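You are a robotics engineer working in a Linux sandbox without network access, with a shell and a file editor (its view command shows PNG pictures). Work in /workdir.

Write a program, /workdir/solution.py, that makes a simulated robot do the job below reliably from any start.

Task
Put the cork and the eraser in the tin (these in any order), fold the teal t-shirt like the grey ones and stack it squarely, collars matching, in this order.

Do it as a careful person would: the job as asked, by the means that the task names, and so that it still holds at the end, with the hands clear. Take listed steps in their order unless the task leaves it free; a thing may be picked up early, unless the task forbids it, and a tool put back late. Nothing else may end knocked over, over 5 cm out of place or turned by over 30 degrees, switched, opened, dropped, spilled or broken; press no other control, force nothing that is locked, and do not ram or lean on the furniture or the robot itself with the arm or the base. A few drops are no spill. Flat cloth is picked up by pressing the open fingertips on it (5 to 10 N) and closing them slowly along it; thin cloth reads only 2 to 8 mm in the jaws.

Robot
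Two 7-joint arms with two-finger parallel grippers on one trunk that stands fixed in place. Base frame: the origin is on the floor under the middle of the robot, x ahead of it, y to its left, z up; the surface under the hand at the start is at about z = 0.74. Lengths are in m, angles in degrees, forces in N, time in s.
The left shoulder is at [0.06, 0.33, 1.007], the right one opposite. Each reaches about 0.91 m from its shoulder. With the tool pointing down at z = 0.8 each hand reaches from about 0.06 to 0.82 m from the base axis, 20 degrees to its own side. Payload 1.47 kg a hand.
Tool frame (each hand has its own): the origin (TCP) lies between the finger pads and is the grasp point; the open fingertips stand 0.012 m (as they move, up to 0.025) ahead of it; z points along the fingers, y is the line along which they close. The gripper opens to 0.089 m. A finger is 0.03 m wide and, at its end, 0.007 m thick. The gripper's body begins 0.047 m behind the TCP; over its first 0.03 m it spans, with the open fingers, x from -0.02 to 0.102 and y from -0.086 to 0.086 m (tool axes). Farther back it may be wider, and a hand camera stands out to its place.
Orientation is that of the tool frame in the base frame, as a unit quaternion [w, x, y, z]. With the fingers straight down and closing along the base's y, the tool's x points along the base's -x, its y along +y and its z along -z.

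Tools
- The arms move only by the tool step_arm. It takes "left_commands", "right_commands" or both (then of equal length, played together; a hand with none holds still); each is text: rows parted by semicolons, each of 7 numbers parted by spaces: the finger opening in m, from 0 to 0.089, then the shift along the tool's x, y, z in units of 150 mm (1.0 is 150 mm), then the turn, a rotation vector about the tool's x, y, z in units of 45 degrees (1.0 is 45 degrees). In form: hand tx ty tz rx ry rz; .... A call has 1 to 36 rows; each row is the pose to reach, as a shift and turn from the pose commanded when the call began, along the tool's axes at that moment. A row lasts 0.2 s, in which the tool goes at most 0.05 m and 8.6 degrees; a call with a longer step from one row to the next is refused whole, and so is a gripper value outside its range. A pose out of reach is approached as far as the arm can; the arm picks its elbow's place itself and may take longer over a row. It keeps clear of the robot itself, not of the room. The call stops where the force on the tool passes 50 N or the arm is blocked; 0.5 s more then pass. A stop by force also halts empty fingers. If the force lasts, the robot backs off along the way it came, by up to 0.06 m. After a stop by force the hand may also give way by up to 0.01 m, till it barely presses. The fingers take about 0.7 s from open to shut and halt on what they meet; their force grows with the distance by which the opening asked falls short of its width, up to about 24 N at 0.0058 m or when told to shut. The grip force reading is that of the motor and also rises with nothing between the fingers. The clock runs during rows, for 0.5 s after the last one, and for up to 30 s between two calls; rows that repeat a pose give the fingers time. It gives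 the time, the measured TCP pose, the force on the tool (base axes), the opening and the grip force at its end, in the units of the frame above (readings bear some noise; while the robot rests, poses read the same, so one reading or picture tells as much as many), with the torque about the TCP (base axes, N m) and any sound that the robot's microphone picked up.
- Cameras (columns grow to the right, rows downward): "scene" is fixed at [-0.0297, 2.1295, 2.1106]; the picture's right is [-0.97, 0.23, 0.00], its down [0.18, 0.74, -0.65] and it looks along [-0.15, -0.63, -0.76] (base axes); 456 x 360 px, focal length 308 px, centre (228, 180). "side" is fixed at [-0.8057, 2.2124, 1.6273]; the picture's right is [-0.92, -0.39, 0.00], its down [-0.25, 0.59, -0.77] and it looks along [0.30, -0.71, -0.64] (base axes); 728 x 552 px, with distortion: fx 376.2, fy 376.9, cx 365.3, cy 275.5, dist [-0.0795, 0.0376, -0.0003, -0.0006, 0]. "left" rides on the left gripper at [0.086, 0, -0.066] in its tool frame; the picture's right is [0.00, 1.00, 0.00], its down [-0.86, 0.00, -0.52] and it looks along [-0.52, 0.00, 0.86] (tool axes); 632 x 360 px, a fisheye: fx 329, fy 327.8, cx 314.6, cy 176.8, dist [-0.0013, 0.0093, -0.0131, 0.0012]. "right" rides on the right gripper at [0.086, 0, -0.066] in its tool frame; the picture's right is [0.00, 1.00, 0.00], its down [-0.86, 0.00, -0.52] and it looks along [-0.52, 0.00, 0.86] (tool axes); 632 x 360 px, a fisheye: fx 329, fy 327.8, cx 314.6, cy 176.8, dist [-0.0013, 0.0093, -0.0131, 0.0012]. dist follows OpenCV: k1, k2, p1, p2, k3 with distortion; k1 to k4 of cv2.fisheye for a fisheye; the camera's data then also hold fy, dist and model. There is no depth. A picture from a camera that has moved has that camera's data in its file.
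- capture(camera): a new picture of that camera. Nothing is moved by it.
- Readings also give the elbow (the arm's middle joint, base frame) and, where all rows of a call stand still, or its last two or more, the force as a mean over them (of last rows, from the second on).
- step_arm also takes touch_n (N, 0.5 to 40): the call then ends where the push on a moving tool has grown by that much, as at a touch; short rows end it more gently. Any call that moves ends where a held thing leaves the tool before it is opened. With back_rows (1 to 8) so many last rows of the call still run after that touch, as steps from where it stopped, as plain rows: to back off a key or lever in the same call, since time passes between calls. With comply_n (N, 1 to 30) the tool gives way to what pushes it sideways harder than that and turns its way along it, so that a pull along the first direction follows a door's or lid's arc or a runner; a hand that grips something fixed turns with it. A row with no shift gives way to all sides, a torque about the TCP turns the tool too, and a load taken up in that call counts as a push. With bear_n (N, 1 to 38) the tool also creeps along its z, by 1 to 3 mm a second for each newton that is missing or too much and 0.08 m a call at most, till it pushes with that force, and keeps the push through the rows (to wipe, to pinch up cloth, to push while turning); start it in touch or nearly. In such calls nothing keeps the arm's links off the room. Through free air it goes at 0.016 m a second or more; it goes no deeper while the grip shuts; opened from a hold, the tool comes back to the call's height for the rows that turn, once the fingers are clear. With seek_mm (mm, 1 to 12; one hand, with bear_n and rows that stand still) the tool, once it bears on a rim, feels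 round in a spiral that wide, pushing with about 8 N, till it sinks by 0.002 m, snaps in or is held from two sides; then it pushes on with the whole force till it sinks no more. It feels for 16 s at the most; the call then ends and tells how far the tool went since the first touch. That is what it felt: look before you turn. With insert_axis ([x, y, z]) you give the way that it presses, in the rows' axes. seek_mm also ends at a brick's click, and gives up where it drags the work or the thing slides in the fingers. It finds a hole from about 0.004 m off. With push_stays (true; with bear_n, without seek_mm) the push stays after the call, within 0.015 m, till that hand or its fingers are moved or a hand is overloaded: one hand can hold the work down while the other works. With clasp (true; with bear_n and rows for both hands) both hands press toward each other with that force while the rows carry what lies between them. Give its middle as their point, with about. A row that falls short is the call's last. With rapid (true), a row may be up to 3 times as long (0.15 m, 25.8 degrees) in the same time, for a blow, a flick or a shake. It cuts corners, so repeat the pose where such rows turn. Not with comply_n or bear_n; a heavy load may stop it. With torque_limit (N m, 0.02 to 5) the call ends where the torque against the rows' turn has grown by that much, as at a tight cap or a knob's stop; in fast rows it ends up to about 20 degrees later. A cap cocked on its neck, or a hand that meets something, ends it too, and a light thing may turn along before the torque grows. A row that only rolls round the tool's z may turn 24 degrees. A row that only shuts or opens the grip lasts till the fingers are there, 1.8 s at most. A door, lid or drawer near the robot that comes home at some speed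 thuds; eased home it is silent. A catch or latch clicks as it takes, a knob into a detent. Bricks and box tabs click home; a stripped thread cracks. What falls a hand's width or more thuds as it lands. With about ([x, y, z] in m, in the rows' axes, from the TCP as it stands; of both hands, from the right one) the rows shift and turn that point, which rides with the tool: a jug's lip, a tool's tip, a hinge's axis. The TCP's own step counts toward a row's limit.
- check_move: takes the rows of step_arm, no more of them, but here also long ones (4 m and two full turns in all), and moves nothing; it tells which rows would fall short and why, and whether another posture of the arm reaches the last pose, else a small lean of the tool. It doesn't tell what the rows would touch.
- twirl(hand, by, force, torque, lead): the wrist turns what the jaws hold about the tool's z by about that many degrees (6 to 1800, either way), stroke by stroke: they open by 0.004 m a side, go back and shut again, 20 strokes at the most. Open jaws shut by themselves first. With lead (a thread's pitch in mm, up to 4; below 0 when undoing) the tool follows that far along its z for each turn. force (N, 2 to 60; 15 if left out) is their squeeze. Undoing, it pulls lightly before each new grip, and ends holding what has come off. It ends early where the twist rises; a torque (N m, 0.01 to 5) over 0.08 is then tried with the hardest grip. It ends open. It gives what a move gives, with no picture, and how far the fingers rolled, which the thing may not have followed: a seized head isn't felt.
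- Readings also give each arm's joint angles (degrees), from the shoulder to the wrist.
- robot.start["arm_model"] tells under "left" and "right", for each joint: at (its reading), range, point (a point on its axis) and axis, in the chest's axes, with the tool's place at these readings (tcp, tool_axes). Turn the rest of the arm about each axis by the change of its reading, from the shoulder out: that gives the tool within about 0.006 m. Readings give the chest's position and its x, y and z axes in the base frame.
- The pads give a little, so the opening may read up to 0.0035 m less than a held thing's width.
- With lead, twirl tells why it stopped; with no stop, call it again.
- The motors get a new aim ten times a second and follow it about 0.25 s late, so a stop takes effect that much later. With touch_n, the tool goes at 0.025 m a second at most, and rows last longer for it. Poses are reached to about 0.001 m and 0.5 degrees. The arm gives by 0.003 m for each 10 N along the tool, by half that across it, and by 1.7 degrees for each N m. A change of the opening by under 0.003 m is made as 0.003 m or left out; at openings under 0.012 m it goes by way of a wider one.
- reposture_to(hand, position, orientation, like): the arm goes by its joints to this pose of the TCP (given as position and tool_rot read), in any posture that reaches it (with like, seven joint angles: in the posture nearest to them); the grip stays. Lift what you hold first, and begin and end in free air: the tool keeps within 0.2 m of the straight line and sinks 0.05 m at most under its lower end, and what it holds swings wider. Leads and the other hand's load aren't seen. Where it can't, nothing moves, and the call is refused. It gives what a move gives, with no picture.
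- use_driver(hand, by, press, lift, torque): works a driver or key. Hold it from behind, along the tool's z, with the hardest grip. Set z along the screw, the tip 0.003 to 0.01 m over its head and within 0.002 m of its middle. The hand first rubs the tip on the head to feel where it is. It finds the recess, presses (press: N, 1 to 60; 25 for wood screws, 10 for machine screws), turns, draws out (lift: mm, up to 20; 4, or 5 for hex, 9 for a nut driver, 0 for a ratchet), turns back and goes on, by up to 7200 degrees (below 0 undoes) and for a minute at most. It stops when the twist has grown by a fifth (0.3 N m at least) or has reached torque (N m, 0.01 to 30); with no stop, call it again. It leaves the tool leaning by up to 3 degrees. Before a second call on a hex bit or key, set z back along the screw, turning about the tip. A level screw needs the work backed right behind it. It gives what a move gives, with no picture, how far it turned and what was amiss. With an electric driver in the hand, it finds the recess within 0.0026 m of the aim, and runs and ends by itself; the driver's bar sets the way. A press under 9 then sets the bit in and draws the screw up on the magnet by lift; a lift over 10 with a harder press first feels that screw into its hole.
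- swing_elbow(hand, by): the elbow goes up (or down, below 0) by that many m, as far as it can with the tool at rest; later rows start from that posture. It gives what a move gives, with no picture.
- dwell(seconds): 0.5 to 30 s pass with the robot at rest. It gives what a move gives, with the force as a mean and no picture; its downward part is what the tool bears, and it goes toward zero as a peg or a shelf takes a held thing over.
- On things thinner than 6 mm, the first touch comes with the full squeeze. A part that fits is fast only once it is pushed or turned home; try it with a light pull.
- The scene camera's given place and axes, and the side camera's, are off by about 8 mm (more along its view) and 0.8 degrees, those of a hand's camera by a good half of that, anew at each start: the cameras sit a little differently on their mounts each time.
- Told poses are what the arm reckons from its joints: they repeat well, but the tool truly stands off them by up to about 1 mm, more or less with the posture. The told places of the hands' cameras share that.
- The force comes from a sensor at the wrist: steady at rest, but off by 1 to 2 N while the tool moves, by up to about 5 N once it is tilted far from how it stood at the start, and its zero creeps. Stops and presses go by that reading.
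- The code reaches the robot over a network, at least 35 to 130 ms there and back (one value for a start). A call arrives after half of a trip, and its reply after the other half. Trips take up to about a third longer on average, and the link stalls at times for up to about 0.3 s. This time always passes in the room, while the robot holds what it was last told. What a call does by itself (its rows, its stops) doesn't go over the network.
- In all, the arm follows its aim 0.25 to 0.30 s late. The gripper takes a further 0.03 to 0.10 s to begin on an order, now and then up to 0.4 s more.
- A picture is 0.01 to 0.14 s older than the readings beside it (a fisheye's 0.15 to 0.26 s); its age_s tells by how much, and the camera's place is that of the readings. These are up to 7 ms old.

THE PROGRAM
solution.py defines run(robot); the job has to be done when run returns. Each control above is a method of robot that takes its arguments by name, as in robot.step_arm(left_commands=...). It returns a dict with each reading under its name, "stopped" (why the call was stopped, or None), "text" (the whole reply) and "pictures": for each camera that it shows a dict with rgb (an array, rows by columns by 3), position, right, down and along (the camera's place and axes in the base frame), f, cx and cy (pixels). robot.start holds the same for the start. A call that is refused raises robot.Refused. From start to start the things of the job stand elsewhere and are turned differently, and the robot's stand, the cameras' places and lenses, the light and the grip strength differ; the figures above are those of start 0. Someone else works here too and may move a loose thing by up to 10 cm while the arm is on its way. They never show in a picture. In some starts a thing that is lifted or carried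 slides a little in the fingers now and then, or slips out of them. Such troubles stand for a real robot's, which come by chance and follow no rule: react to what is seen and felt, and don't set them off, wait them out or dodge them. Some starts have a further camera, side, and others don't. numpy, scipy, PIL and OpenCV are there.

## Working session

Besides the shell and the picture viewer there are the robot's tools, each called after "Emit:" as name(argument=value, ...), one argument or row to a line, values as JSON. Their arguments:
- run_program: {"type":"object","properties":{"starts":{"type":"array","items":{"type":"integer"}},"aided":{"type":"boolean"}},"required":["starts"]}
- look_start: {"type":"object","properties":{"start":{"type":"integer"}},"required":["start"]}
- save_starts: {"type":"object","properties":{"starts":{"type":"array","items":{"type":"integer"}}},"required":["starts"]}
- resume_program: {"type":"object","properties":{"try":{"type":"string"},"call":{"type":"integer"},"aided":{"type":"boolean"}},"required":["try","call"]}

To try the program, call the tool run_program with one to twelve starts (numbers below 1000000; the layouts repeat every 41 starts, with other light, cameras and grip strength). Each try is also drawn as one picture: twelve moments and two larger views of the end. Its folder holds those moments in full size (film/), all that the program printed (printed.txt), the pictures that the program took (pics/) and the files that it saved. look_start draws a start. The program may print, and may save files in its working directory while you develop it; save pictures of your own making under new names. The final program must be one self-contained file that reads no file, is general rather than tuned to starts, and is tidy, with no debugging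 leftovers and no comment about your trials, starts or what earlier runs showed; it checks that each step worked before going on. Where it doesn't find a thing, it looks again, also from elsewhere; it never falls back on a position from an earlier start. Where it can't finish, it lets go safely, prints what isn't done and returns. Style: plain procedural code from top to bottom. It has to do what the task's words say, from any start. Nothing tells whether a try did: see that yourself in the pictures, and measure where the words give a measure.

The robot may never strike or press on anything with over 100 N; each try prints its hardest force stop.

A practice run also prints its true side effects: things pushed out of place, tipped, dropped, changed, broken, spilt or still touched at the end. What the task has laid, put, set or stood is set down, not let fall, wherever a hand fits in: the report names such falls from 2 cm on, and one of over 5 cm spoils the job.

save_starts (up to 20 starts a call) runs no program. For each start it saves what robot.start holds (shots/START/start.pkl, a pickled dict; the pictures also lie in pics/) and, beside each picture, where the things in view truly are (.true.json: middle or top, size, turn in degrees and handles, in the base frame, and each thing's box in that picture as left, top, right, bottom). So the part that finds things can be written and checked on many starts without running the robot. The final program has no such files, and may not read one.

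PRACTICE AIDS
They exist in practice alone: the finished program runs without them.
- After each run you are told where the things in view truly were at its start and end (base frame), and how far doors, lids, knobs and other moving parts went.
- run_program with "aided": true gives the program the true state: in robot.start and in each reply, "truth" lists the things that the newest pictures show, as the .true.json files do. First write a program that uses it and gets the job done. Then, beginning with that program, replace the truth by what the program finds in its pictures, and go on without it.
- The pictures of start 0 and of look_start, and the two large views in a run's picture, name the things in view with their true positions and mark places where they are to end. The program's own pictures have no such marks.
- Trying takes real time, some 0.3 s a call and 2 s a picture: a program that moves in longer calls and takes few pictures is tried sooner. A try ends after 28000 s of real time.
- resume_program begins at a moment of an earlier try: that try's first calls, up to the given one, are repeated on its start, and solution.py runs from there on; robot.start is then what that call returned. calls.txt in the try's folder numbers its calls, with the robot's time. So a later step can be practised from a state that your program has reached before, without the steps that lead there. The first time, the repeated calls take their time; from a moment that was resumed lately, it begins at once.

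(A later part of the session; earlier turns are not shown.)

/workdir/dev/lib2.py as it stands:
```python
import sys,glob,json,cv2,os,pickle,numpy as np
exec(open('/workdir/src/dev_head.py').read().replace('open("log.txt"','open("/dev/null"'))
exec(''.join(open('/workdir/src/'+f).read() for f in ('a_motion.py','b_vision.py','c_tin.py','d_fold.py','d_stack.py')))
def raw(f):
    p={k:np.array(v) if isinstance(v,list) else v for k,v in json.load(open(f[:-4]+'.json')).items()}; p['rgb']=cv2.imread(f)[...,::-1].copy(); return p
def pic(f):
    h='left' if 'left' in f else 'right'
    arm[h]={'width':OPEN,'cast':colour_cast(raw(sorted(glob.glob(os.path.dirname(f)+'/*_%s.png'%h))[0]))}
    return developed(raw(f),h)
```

Emit:
run_program(
  starts=[871237,200139,684060,172852,342744,690614,886946,389372,146778,999234,268079,121833],
)

```text
start 871237: the program ran to its end; ended at 318 s after 163 calls; force stops 0; side effects: none; picture: runs/083_start871237/film.png
truly, at the start (base frame, m): cork middle [0.357, -0.219, 0.757], turned -106.0 degrees; tin top [0.714, -0.365, 0.744], turned -112.0 degrees; eraser middle [0.362, 0.3, 0.748], turned 27.0 degrees; teal t-shirt middle [0.521, 0.02, 0.742], its own corners (two of the hem, then the upper outer ends) [[0.29, -0.146, 0.742], [0.289, 0.187, 0.742], [0.636, 0.273, 0.743], [0.636, -0.232, 0.743]], the middle of its top edge [0.724, 0.02, 0.742], 100% lying open; folded grey t-shirt middle [0.42, -0.388, 0.771], turned -82.0 degrees; folded grey t-shirt middle [0.431, -0.377, 0.75], turned -84.0 degrees; palette middle [0.393, 0.383, 0.749], turned -90.0 degrees; tin middle [0.714, -0.365, 0.75], turned -112.0 degrees; thimble cup middle [0.32, 0.381, 0.753], turned -90.0 degrees; model cradle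 middle [0.486, 0.41, 0.747], turned -90.0 degrees; wooden painting handle middle [0.398, 0.453, 0.768], turned -90.0 degrees; coal store middle [0.582, 0.44, 0.774], turned -90.0 degrees; thimble cup middle [0.32, 0.443, 0.753], turned -90.0 degrees
truly, at the end (base frame, m): cork middle [0.703, -0.394, 0.761], turned -131.0 degrees; tin top [0.714, -0.365, 0.744], turned -112.0 degrees; eraser middle [0.726, -0.33, 0.752], turned 0.0 degrees; teal t-shirt middle [0.412, -0.39, 0.794], its own corners (two of the hem, then the upper outer ends) [[0.509, -0.346, 0.792], [0.507, -0.402, 0.791], [0.438, -0.334, 0.802], [0.423, -0.325, 0.804]], the middle of its top edge [0.517, -0.38, 0.789], 27% lying open; drip tray middle [0.315, 0.579, 0.746], turned -90.0 degrees; purple brush middle [0.374, 0.566, 0.756], turned 1.0 degrees; red round brush middle [0.332, 0.772, 0.756], turned 1.0 degrees; thimble cup middle [0.32, 0.443, 0.753], turned -90.0 degrees; red round brush middle [0.374, 0.772, 0.756], turned 1.0 degrees; wooden painting handle middle [0.398, 0.453, 0.768], turned -90.0 degrees; thimble cup middle [0.32, 0.381, 0.753], turned -90.0 degrees; palette middle [0.393, 0.383, 0.749], turned -90.0 degrees; stubby brown paint pot middle [0.435, 0.877, 0.775], turned -90.0 degrees

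start 200139: the program ran to its end; ended at 296 s after 156 calls; force stops 0; side effects: none; picture: runs/083_start200139/film.png
truly, at the start (base frame, m): cork middle [0.294, -0.181, 0.757], turned 57.0 degrees; tin top [0.683, -0.31, 0.744], turned -71.0 degrees; eraser middle [0.4, 0.349, 0.748], turned -103.0 degrees; teal t-shirt middle [0.471, 0.07, 0.742], its own corners (two of the hem, then the upper outer ends) [[0.24, -0.097, 0.742], [0.24, 0.236, 0.742], [0.586, 0.322, 0.743], [0.586, -0.182, 0.743]], the middle of its top edge [0.674, 0.07, 0.742], 100% lying open; folded grey t-shirt middle [0.393, -0.374, 0.771], turned -87.0 degrees; folded grey t-shirt middle [0.404, -0.368, 0.75], turned -89.0 degrees; palette middle [0.343, 0.433, 0.749], turned -90.0 degrees; model cradle middle [0.436, 0.46, 0.747], turned -90.0 degrees; thimble cup middle [0.27, 0.431, 0.753], turned -90.0 degrees; wooden painting handle middle [0.348, 0.503, 0.768], turned -90.0 degrees; coal store middle [0.532, 0.49, 0.774], turned -90.0 degrees; thimble cup middle [0.27, 0.493, 0.753], turned -90.0 degrees; tin middle [0.683, -0.31, 0.75], turned -71.0 degrees
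truly, at the end (base frame, m): cork middle [0.693, -0.341, 0.761], turned 24.0 degrees; tin top [0.683, -0.31, 0.744], turned -71.0 degrees; eraser middle [0.672, -0.273, 0.752], turned -175.0 degrees; teal t-shirt middle [0.385, -0.374, 0.794], its own corners (two of the hem, then the upper outer ends) [[0.473, -0.343, 0.793], [0.466, -0.405, 0.788], [0.423, -0.335, 0.799], [0.403, -0.313, 0.803]], the middle of its top edge [0.495, -0.357, 0.787], 27% lying open; purple brush middle [0.324, 0.616, 0.756], turned 1.0 degrees; drip tray middle [0.265, 0.629, 0.746], turned -90.0 degrees; wooden painting handle middle [0.348, 0.503, 0.768], turned -90.0 degrees; thimble cup middle [0.27, 0.493, 0.753], turned -90.0 degrees; thimble cup middle [0.27, 0.431, 0.753], turned -90.0 degrees; red round brush middle [0.282, 0.822, 0.756], turned 1.0 degrees; palette middle [0.343, 0.433, 0.749], turned -90.0 degrees; red round brush middle [0.324, 0.822, 0.756], turned 1.0 degrees; model cradle middle [0.436, 0.46, 0.747], turned -90.0 degrees; coal store middle [0.532, 0.49, 0.774], turned -90.0 degrees

start 684060: the program ran to its end; ended at 309 s after 157 calls; force stops 0; side effects: none; picture: runs/083_start684060/film.png
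truly, at the start (base frame, m): cork middle [0.324, -0.216, 0.757], turned 66.0 degrees; tin top [0.691, -0.373, 0.744], turned -102.0 degrees; eraser middle [0.393, 0.235, 0.748], turned 66.0 degrees; teal t-shirt middle [0.471, 0.02, 0.742], its own corners (two of the hem, then the upper outer ends) [[0.24, -0.146, 0.742], [0.239, 0.187, 0.742], [0.586, 0.273, 0.743], [0.586, -0.232, 0.743]], the middle of its top edge [0.674, 0.02, 0.742], 100% lying open; folded grey t-shirt middle [0.386, -0.427, 0.771], turned -89.0 degrees; folded grey t-shirt middle [0.396, -0.424, 0.75], turned -92.0 degrees; tin middle [0.691, -0.373, 0.75], turned -102.0 degrees; palette middle [0.343, 0.383, 0.749], turned -90.0 degrees
truly, at the end (base frame, m): cork middle [0.682, -0.405, 0.761], turned 36.0 degrees; tin top [0.691, -0.373, 0.744], turned -103.0 degrees; eraser middle [0.697, -0.342, 0.752], turned -1.0 degrees; teal t-shirt middle [0.378, -0.425, 0.793], its own corners (two of the hem, then the upper outer ends) [[0.47, -0.389, 0.792], [0.467, -0.441, 0.795], [0.397, -0.387, 0.802], [0.385, -0.384, 0.8]], the middle of its top edge [0.484, -0.428, 0.783], 27% lying open; purple brush middle [0.324, 0.566, 0.756], turned 1.0 degrees; drip tray middle [0.265, 0.579, 0.746], turned -90.0 degrees; red round brush middle [0.282, 0.772, 0.756], turned 1.0 degrees; red round brush middle [0.324, 0.772, 0.756], turned 1.0 degrees; wooden painting handle middle [0.348, 0.453, 0.768], turned -90.0 degrees; thimble cup middle [0.27, 0.443, 0.753], turned -90.0 degrees; thimble cup middle [0.27, 0.381, 0.753], turned -90.0 degrees; palette middle [0.343, 0.383, 0.749], turned -90.0 degrees; stubby brown paint pot middle [0.385, 0.877, 0.775], turned -90.0 degrees; model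 cradle middle [0.436, 0.41, 0.747], turned -90.0 degrees

start 172852: the program ran to its end; ended at 308 s after 155 calls; force stops 0; side effects: none; picture: runs/083_start172852/film.png
truly, at the start (base frame, m): cork middle [0.255, -0.208, 0.757], turned -103.0 degrees; tin top [0.698, -0.328, 0.744], turned -56.0 degrees; eraser middle [0.274, 0.293, 0.748], turned -137.0 degrees; teal t-shirt middle [0.471, 0.07, 0.742], its own corners (two of the hem, then the upper outer ends) [[0.24, -0.096, 0.742], [0.239, 0.237, 0.742], [0.586, 0.323, 0.743], [0.586, -0.182, 0.743]], the middle of its top edge [0.674, 0.07, 0.742], 100% lying open; folded grey t-shirt middle [0.403, -0.363, 0.771], turned -95.0 degrees; folded grey t-shirt middle [0.413, -0.365, 0.75], turned -98.0 degrees; tin middle [0.698, -0.328, 0.75], turned -56.0 degrees; palette middle [0.343, 0.433, 0.749], turned -90.0 degrees; model cradle middle [0.436, 0.46, 0.747], turned -90.0 degrees
truly, at the end (base frame, m): cork middle [0.717, -0.351, 0.761], turned 43.0 degrees; tin top [0.698, -0.328, 0.744], turned -56.0 degrees; eraser middle [0.681, -0.295, 0.752], turned -177.0 degrees; teal t-shirt middle [0.399, -0.36, 0.794], its own corners (two of the hem, then the upper outer ends) [[0.496, -0.337, 0.792], [0.475, -0.396, 0.792], [0.434, -0.316, 0.799], [0.429, -0.309, 0.806]], the middle of its top edge [0.507, -0.369, 0.783], 27% lying open; purple brush middle [0.324, 0.616, 0.756], turned 1.0 degrees; drip tray middle [0.265, 0.629, 0.746], turned -90.0 degrees; wooden painting handle middle [0.348, 0.503, 0.768], turned -90.0 degrees; thimble cup middle [0.27, 0.493, 0.753], turned -90.0 degrees; thimble cup middle [0.27, 0.431, 0.753], turned -90.0 degrees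; red round brush middle [0.282, 0.822, 0.756], turned 1.0 degrees; palette middle [0.343, 0.433, 0.749], turned -90.0 degrees; red round brush middle [0.324, 0.822, 0.756], turned 1.0 degrees; model cradle middle [0.436, 0.46, 0.747], turned -90.0 degrees; coal store middle [0.532, 0.49, 0.774], turned -90.0 degrees

start 342744: the program ran to its end; ended at 316 s after 165 calls; force stops 0; side effects: none; picture: runs/083_start342744/film.png
truly, at the start (base frame, m): cork middle [0.397, -0.174, 0.757], turned -127.0 degrees; tin top [0.719, -0.325, 0.744], turned -104.0 degrees; eraser middle [0.301, 0.333, 0.748], turned 162.0 degrees; teal t-shirt middle [0.521, 0.02, 0.742], its own corners (two of the hem, then the upper outer ends) [[0.29, -0.146, 0.742], [0.289, 0.187, 0.742], [0.636, 0.273, 0.743], [0.636, -0.232, 0.743]], the middle of its top edge [0.724, 0.02, 0.742], 100% lying open; folded grey t-shirt middle [0.45, -0.418, 0.771], turned -91.0 degrees; folded grey t-shirt middle [0.46, -0.417, 0.75], turned -94.0 degrees; palette middle [0.393, 0.383, 0.749], turned -90.0 degrees; thimble cup middle [0.32, 0.381, 0.753], turned -90.0 degrees; model cradle middle [0.486, 0.41, 0.747], turned -90.0 degrees; wooden painting handle middle [0.398, 0.453, 0.768], turned -90.0 degrees; coal store middle [0.582, 0.44, 0.774], turned -90.0 degrees; thimble cup middle [0.32, 0.443, 0.753], turned -90.0 degrees; tin middle [0.719, -0.325, 0.75], turned -104.0 degrees
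truly, at the end (base frame, m): cork middle [0.718, -0.353, 0.761], turned -151.0 degrees; tin top [0.719, -0.325, 0.744], turned -104.0 degrees; eraser middle [0.726, -0.285, 0.752], turned 93.0 degrees; teal t-shirt middle [0.442, -0.42, 0.795], its own corners (two of the hem, then the upper outer ends) [[0.542, -0.386, 0.796], [0.54, -0.436, 0.794], [0.471, -0.37, 0.806], [0.462, -0.371, 0.802]], the middle of its top edge [0.548, -0.426, 0.794], 25% lying open; drip tray middle [0.315, 0.579, 0.746], turned -90.0 degrees; purple brush middle [0.374, 0.566, 0.756], turned 1.0 degrees; red round brush middle [0.332, 0.772, 0.756], turned 1.0 degrees; thimble cup middle [0.32, 0.443, 0.753], turned -90.0 degrees; red round brush middle [0.374, 0.772, 0.756], turned 1.0 degrees; wooden painting handle middle [0.398, 0.453, 0.768], turned -90.0 degrees; thimble cup middle [0.32, 0.381, 0.753], turned -90.0 degrees; palette middle [0.393, 0.383, 0.749], turned -90.0 degrees; stubby brown paint pot middle [0.435, 0.877, 0.775], turned -90.0 degrees

start 690614: the program ran to its end; ended at 329 s after 164 calls; force stops 0; side effects: none; picture: runs/083_start690614/film.png
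truly, at the start (base frame, m): cork middle [0.476, -0.197, 0.757], turned -148.0 degrees; tin top [0.789, -0.315, 0.744], turned -52.0 degrees; eraser middle [0.361, 0.322, 0.748], turned 40.0 degrees; teal t-shirt middle [0.521, 0.07, 0.742], its own corners (two of the hem, then the upper outer ends) [[0.29, -0.096, 0.742], [0.289, 0.237, 0.742], [0.636, 0.323, 0.743], [0.636, -0.182, 0.743]], the middle of its top edge [0.724, 0.07, 0.742], 100% lying open; folded grey t-shirt middle [0.43, -0.354, 0.771], turned -94.0 degrees; folded grey t-shirt middle [0.44, -0.355, 0.75], turned -97.0 degrees; palette middle [0.393, 0.433, 0.749], turned -90.0 degrees; thimble cup middle [0.32, 0.431, 0.753], turned -90.0 degrees; model cradle middle [0.486, 0.46, 0.747], turned -90.0 degrees
truly, at the end (base frame, m): cork middle [0.815, -0.338, 0.761], turned -167.0 degrees; tin top [0.79, -0.315, 0.744], turned -52.0 degrees; eraser middle [0.769, -0.282, 0.752], turned 4.0 degrees; teal t-shirt middle [0.425, -0.353, 0.794], its own corners (two of the hem, then the upper outer ends) [[0.525, -0.326, 0.791], [0.515, -0.383, 0.793], [0.461, -0.301, 0.8], [0.448, -0.31, 0.803]], the middle of its top edge [0.531, -0.369, 0.787], 27% lying open; drip tray middle [0.315, 0.629, 0.746], turned -90.0 degrees; purple brush middle [0.374, 0.616, 0.756], turned 1.0 degrees; thimble cup middle [0.32, 0.493, 0.753], turned -90.0 degrees; wooden painting handle middle [0.398, 0.503, 0.768], turned -90.0 degrees; thimble cup middle [0.32, 0.431, 0.753], turned -90.0 degrees; red round brush middle [0.332, 0.822, 0.756], turned 1.0 degrees; red round brush middle [0.374, 0.822, 0.756], turned 1.0 degrees; palette middle [0.393, 0.433, 0.749], turned -90.0 degrees; model cradle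 middle [0.486, 0.46, 0.747], turned -90.0 degrees

start 886946: the program ran to its end; ended at 298 s after 157 calls; force stops 0; side effects: none; picture: runs/083_start886946/film.png
truly, at the start (base frame, m): cork middle [0.297, -0.217, 0.757], turned -174.0 degrees; tin top [0.642, -0.347, 0.744], turned -113.0 degrees; eraser middle [0.35, 0.347, 0.748], turned 146.0 degrees; teal t-shirt middle [0.471, 0.07, 0.742], its own corners (two of the hem, then the upper outer ends) [[0.24, -0.097, 0.742], [0.24, 0.236, 0.742], [0.586, 0.322, 0.743], [0.586, -0.182, 0.743]], the middle of its top edge [0.674, 0.07, 0.742], 100% lying open; folded grey t-shirt middle [0.4, -0.368, 0.771], turned -89.0 degrees; folded grey t-shirt middle [0.41, -0.364, 0.75], turned -91.0 degrees; palette middle [0.343, 0.433, 0.749], turned -90.0 degrees; model cradle middle [0.436, 0.46, 0.747], turned -90.0 degrees; tin middle [0.642, -0.347, 0.75], turned -113.0 degrees; thimble cup middle [0.27, 0.431, 0.753], turned -90.0 degrees; coal store middle [0.532, 0.49, 0.774], turned -90.0 degrees; wooden painting handle middle [0.348, 0.503, 0.768], turned -90.0 degrees; thimble cup middle [0.27, 0.493, 0.753], turned -90.0 degrees
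truly, at the end (base frame, m): cork middle [0.636, -0.374, 0.761], turned 156.0 degrees; tin top [0.642, -0.347, 0.744], turned -113.0 degrees; eraser middle [0.655, -0.31, 0.752], turned 92.0 degrees; teal t-shirt middle [0.39, -0.365, 0.794], its own corners (two of the hem, then the upper outer ends) [[0.481, -0.32, 0.792], [0.484, -0.378, 0.794], [0.426, -0.316, 0.801], [0.417, -0.308, 0.802]], the middle of its top edge [0.498, -0.358, 0.784], 27% lying open; purple brush middle [0.324, 0.616, 0.756], turned 1.0 degrees; drip tray middle [0.265, 0.629, 0.746], turned -90.0 degrees; wooden painting handle middle [0.348, 0.503, 0.768], turned -90.0 degrees; thimble cup middle [0.27, 0.493, 0.753], turned -90.0 degrees; thimble cup middle [0.27, 0.431, 0.753], turned -90.0 degrees; red round brush middle [0.282, 0.822, 0.756], turned 1.0 degrees; palette middle [0.343, 0.433, 0.749], turned -90.0 degrees; red round brush middle [0.324, 0.822, 0.756], turned 1.0 degrees; model cradle middle [0.436, 0.46, 0.747], turned -90.0 degrees; coal store middle [0.532, 0.49, 0.774], turned -90.0 degrees

start 389372: the program ran to its end; ended at 286 s after 153 calls; force stops 0; side effects: none; picture: runs/083_start389372/film.png
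truly, at the start (base frame, m): cork middle [0.327, -0.202, 0.757], turned -60.0 degrees; tin top [0.728, -0.319, 0.744], turned -98.0 degrees; eraser middle [0.278, 0.307, 0.748], turned 116.0 degrees; teal t-shirt middle [0.471, 0.07, 0.742], its own corners (two of the hem, then the upper outer ends) [[0.24, -0.097, 0.742], [0.24, 0.236, 0.742], [0.586, 0.322, 0.743], [0.586, -0.182, 0.743]], the middle of its top edge [0.674, 0.07, 0.742], 100% lying open; folded grey t-shirt middle [0.495, -0.34, 0.771], turned -89.0 degrees; folded grey t-shirt middle [0.505, -0.336, 0.75], turned -91.0 degrees; palette middle [0.343, 0.433, 0.749], turned -90.0 degrees; model cradle middle [0.436, 0.46, 0.747], turned -90.0 degrees; thimble cup middle [0.27, 0.431, 0.753], turned -90.0 degrees; coal store middle [0.532, 0.49, 0.774], turned -90.0 degrees; wooden painting handle middle [0.348, 0.503, 0.768], turned -90.0 degrees; thimble cup middle [0.27, 0.493, 0.753], turned -90.0 degrees
truly, at the end (base frame, m): cork middle [0.728, -0.348, 0.761], turned -86.0 degrees; tin top [0.728, -0.319, 0.744], turned -98.0 degrees; eraser middle [0.733, -0.281, 0.752], turned 4.0 degrees; teal t-shirt middle [0.487, -0.342, 0.793], its own corners (two of the hem, then the upper outer ends) [[0.581, -0.306, 0.792], [0.579, -0.36, 0.793], [0.51, -0.295, 0.799], [0.509, -0.283, 0.804]], the middle of its top edge [0.596, -0.34, 0.785], 28% lying open; purple brush middle [0.324, 0.616, 0.756], turned 1.0 degrees; drip tray middle [0.265, 0.629, 0.746], turned -90.0 degrees; wooden painting handle middle [0.348, 0.503, 0.768], turned -90.0 degrees; thimble cup middle [0.27, 0.493, 0.753], turned -90.0 degrees; thimble cup middle [0.27, 0.431, 0.753], turned -90.0 degrees; red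 round brush middle [0.282, 0.822, 0.756], turned 1.0 degrees; palette middle [0.343, 0.433, 0.749], turned -90.0 degrees; red round brush middle [0.324, 0.822, 0.756], turned 1.0 degrees; model cradle middle [0.436, 0.46, 0.747], turned -90.0 degrees; coal store middle [0.532, 0.49, 0.774], turned -90.0 degrees

start 146778: the program ran to its end; ended at 298 s after 156 calls; force stops 0; side effects: none; picture: runs/083_start146778/film.png
truly, at the start (base frame, m): cork middle [0.461, -0.204, 0.757], turned -60.0 degrees; tin top [0.641, -0.286, 0.744], turned -81.0 degrees; eraser middle [0.299, 0.362, 0.748], turned -112.0 degrees; teal t-shirt middle [0.471, 0.07, 0.742], its own corners (two of the hem, then the upper outer ends) [[0.24, -0.096, 0.742], [0.239, 0.237, 0.742], [0.586, 0.323, 0.743], [0.586, -0.182, 0.743]], the middle of its top edge [0.674, 0.07, 0.742], 100% lying open; folded grey t-shirt middle [0.37, -0.356, 0.771], turned -93.0 degrees; tin middle [0.641, -0.286, 0.75], turned -81.0 degrees; folded grey t-shirt middle [0.38, -0.356, 0.75], turned -95.0 degrees; palette middle [0.343, 0.433, 0.749], turned -90.0 degrees; model cradle middle [0.436, 0.46, 0.747], turned -90.0 degrees; thimble cup middle [0.27, 0.431, 0.753], turned -90.0 degrees; coal store middle [0.532, 0.49, 0.774], turned -90.0 degrees; wooden painting handle middle [0.348, 0.503, 0.768], turned -90.0 degrees
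truly, at the end (base frame, m): cork middle [0.648, -0.317, 0.761], turned -77.0 degrees; tin top [0.642, -0.286, 0.744], turned -81.0 degrees; eraser middle [0.638, -0.247, 0.752], turned -172.0 degrees; teal t-shirt middle [0.366, -0.352, 0.793], its own corners (two of the hem, then the upper outer ends) [[0.467, -0.325, 0.791], [0.452, -0.378, 0.796], [0.4, -0.313, 0.803], [0.386, -0.317, 0.804]], the middle of its top edge [0.472, -0.368, 0.784], 28% lying open; purple brush middle [0.324, 0.616, 0.756], turned 1.0 degrees; drip tray middle [0.265, 0.629, 0.746], turned -90.0 degrees; wooden painting handle middle [0.348, 0.503, 0.768], turned -90.0 degrees; thimble cup middle [0.27, 0.493, 0.753], turned -90.0 degrees; thimble cup middle [0.27, 0.431, 0.753], turned -90.0 degrees; red round brush middle [0.282, 0.822, 0.756], turned 1.0 degrees; palette middle [0.343, 0.433, 0.749], turned -90.0 degrees; red round brush middle [0.324, 0.822, 0.756], turned 1.0 degrees; model cradle middle [0.436, 0.46, 0.747], turned -90.0 degrees; coal store middle [0.532, 0.49, 0.774], turned -90.0 degrees

start 999234: the program ran to its end; ended at 307 s after 164 calls; force stops 0; side effects: none; picture: runs/083_start999234/film.png
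truly, at the start (base frame, m): cork middle [0.464, -0.142, 0.757], turned -129.0 degrees; tin top [0.721, -0.338, 0.744], turned -56.0 degrees; eraser middle [0.342, 0.344, 0.748], turned -121.0 degrees; teal t-shirt middle [0.521, 0.07, 0.742], its own corners (two of the hem, then the upper outer ends) [[0.29, -0.097, 0.742], [0.29, 0.236, 0.742], [0.636, 0.322, 0.743], [0.636, -0.182, 0.743]], the middle of its top edge [0.724, 0.07, 0.742], 100% lying open; folded grey t-shirt middle [0.407, -0.366, 0.771], turned -92.0 degrees; folded grey t-shirt middle [0.417, -0.365, 0.75], turned -94.0 degrees; palette middle [0.393, 0.433, 0.749], turned -90.0 degrees; thimble cup middle [0.32, 0.431, 0.753], turned -90.0 degrees; model cradle middle [0.486, 0.46, 0.747], turned -90.0 degrees; wooden painting handle middle [0.398, 0.503, 0.768], turned -90.0 degrees; tin middle [0.721, -0.338, 0.75], turned -56.0 degrees; thimble cup middle [0.32, 0.493, 0.753], turned -90.0 degrees; coal store middle [0.582, 0.49, 0.774], turned -90.0 degrees
truly, at the end (base frame, m): cork middle [0.744, -0.36, 0.761], turned -155.0 degrees; tin top [0.721, -0.338, 0.744], turned -56.0 degrees; eraser middle [0.704, -0.303, 0.752], turned -177.0 degrees; teal t-shirt middle [0.397, -0.37, 0.794], its own corners (two of the hem, then the upper outer ends) [[0.489, -0.331, 0.792], [0.486, -0.386, 0.796], [0.435, -0.322, 0.802], [0.413, -0.309, 0.799]], the middle of its top edge [0.506, -0.372, 0.783], 27% lying open; drip tray middle [0.315, 0.629, 0.746], turned -90.0 degrees; purple brush middle [0.374, 0.616, 0.756], turned 1.0 degrees; thimble cup middle [0.32, 0.493, 0.753], turned -90.0 degrees; wooden painting handle middle [0.398, 0.503, 0.768], turned -90.0 degrees; thimble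 cup middle [0.32, 0.431, 0.753], turned -90.0 degrees; red round brush middle [0.332, 0.822, 0.756], turned 1.0 degrees; red round brush middle [0.374, 0.822, 0.756], turned 1.0 degrees; palette middle [0.393, 0.433, 0.749], turned -90.0 degrees; model cradle middle [0.486, 0.46, 0.747], turned -90.0 degrees

start 268079: the program ran to its end; ended at 318 s after 164 calls; force stops 0; side effects: none; picture: runs/083_start268079/film.png
truly, at the start (base frame, m): cork middle [0.372, -0.227, 0.757], turned -13.0 degrees; tin top [0.726, -0.398, 0.744], turned -105.0 degrees; eraser middle [0.515, 0.256, 0.748], turned -84.0 degrees; teal t-shirt middle [0.521, 0.02, 0.742], its own corners (two of the hem, then the upper outer ends) [[0.29, -0.146, 0.742], [0.289, 0.187, 0.742], [0.636, 0.273, 0.743], [0.636, -0.232, 0.743]], the middle of its top edge [0.724, 0.02, 0.742], 100% lying open; folded grey t-shirt middle [0.437, -0.425, 0.771], turned -89.0 degrees; folded grey t-shirt middle [0.447, -0.421, 0.75], turned -91.0 degrees; palette middle [0.393, 0.383, 0.749], turned -90.0 degrees; thimble cup middle [0.32, 0.381, 0.753], turned -90.0 degrees; model cradle middle [0.486, 0.41, 0.747], turned -90.0 degrees; tin middle [0.726, -0.398, 0.75], turned -105.0 degrees; wooden painting handle middle [0.398, 0.453, 0.768], turned -90.0 degrees; coal store middle [0.582, 0.44, 0.774], turned -90.0 degrees; thimble cup middle [0.32, 0.443, 0.753], turned -90.0 degrees
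truly, at the end (base frame, m): cork middle [0.719, -0.426, 0.761], turned -40.0 degrees; tin top [0.726, -0.398, 0.744], turned -105.0 degrees; eraser middle [0.735, -0.36, 0.752], turned 177.0 degrees; teal t-shirt middle [0.429, -0.425, 0.794], its own corners (two of the hem, then the upper outer ends) [[0.526, -0.38, 0.792], [0.526, -0.441, 0.797], [0.462, -0.375, 0.802], [0.456, -0.354, 0.802]], the middle of its top edge [0.536, -0.43, 0.789], 27% lying open; drip tray middle [0.315, 0.579, 0.746], turned -90.0 degrees; purple brush middle [0.374, 0.566, 0.756], turned 1.0 degrees; red round brush middle [0.332, 0.772, 0.756], turned 1.0 degrees; thimble cup middle [0.32, 0.443, 0.753], turned -90.0 degrees; red round brush middle [0.374, 0.772, 0.756], turned 1.0 degrees; wooden painting handle middle [0.398, 0.453, 0.768], turned -90.0 degrees; thimble cup middle [0.32, 0.381, 0.753], turned -90.0 degrees; palette middle [0.393, 0.383, 0.749], turned -90.0 degrees; stubby brown paint pot middle [0.435, 0.877, 0.775], turned -90.0 degrees

start 121833: the program ran to its end; ended at 306 s after 164 calls; force stops 0; side effects: none; picture: runs/083_start121833/film.png
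truly, at the start (base frame, m): cork middle [0.383, -0.211, 0.757], turned -99.0 degrees; tin top [0.696, -0.364, 0.744], turned -111.0 degrees; eraser middle [0.532, 0.272, 0.748], turned -77.0 degrees; teal t-shirt middle [0.521, 0.02, 0.742], its own corners (two of the hem, then the upper outer ends) [[0.29, -0.147, 0.742], [0.29, 0.186, 0.742], [0.636, 0.272, 0.743], [0.636, -0.232, 0.743]], the middle of its top edge [0.724, 0.02, 0.742], 100% lying open; folded grey t-shirt middle [0.404, -0.409, 0.771], turned -83.0 degrees; folded grey t-shirt middle [0.416, -0.4, 0.75], turned -86.0 degrees; palette middle [0.393, 0.383, 0.749], turned -90.0 degrees; thimble cup middle [0.32, 0.381, 0.753], turned -90.0 degrees; model cradle middle [0.486, 0.41, 0.747], turned -90.0 degrees; wooden painting handle middle [0.398, 0.453, 0.768], turned -90.0 degrees; coal store middle [0.582, 0.44, 0.774], turned -90.0 degrees
truly, at the end (base frame, m): cork middle [0.687, -0.391, 0.761], turned -124.0 degrees; tin top [0.696, -0.364, 0.744], turned -111.0 degrees; eraser middle [0.709, -0.327, 0.752], turned 180.0 degrees; teal t-shirt middle [0.398, -0.411, 0.794], its own corners (two of the hem, then the upper outer ends) [[0.484, -0.367, 0.792], [0.485, -0.424, 0.79], [0.427, -0.354, 0.802], [0.413, -0.353, 0.8]], the middle of its top edge [0.508, -0.399, 0.783], 28% lying open; drip tray middle [0.315, 0.579, 0.746], turned -90.0 degrees; purple brush middle [0.374, 0.566, 0.756], turned 1.0 degrees; red round brush middle [0.332, 0.772, 0.756], turned 1.0 degrees; thimble cup middle [0.32, 0.443, 0.753], turned -90.0 degrees; red round brush middle [0.374, 0.772, 0.756], turned 1.0 degrees; wooden painting handle middle [0.398, 0.453, 0.768], turned -90.0 degrees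; thimble cup middle [0.32, 0.381, 0.753], turned -90.0 degrees; palette middle [0.393, 0.383, 0.749], turned -90.0 degrees; stubby brown paint pot middle [0.435, 0.877, 0.775], turned -90.0 degrees
```

```bash
cd /workdir/dev; python3 fin2.py 083 2>&1 | cut -c1-200; cat ../runs/083*/printed.txt; cp m.jpg m3.jpg; python3 seq2.py 083; cp m.jpg m4.jpg
```

```text
121833 pile 0.404 -0.409 7.0 size 227 x 186 box 230 x 190 yaw 0.5 beyond (collar fold left right) [ 5. -4. -1.  1.] 29 pics
146778 pile 0.369 -0.356 -3.0 size 223 x 189 box 228 x 198 yaw -1.6 beyond (collar fold left right) [ 5. -6.  5.  4.] 28 pics
172852 pile 0.403 -0.363 -5.0 size 223 x 179 box 226 x 191 yaw -0.8 beyond (collar fold left right) [ 1. -5.  3. -1.] 28 pics
200139 pile 0.393 -0.374 3.0 size 226 x 180 box 235 x 196 yaw 4.5 beyond (collar fold left right) [3. 3. 2. 6.] 29 pics
268079 pile 0.437 -0.425 1.0 size 222 x 185 box 230 x 199 yaw 4.1 beyond (collar fold left right) [ 3. -2.  5.  4.] 29 pics
342744 pile 0.45 -0.418 -1.0 size 223 x 177 box 227 x 189 yaw 1.4 beyond (collar fold left right) [ 2. -4. -4.  4.] 29 pics
389372 pile 0.495 -0.34 1.0 size 223 x 182 box 228 x 193 yaw 1.8 beyond (collar fold left right) [-1. -1. -1.  5.] 28 pics
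684060 pile 0.386 -0.427 1.0 size 225 x 180 box 227 x 189 yaw 0.2 beyond (collar fold left right) [ 0. -2.  1. -1.] 29 pics
690614 pile 0.43 -0.354 -4.0 size 225 x 183 box 228 x 187 yaw -0.2 beyond (collar fold left right) [ 4. -5. -3.  1.] 29 pics
871237 pile 0.42 -0.388 8.0 size 219 x 181 box 221 x 198 yaw 1.4 beyond (collar fold left right) [-4. -4.  7.  2.] 29 pics
886946 pile 0.4 -0.368 1.0 size 229 x 181 box 235 x 194 yaw 3.5 beyond (collar fold left right) [ 3.  3.  8. -3.] 28 pics
999234 pile 0.407 -0.366 -2.0 size 224 x 184 box 231 x 194 yaw 3.4 beyond (collar fold left right) [0. 2. 0. 5.] 29 pics
```

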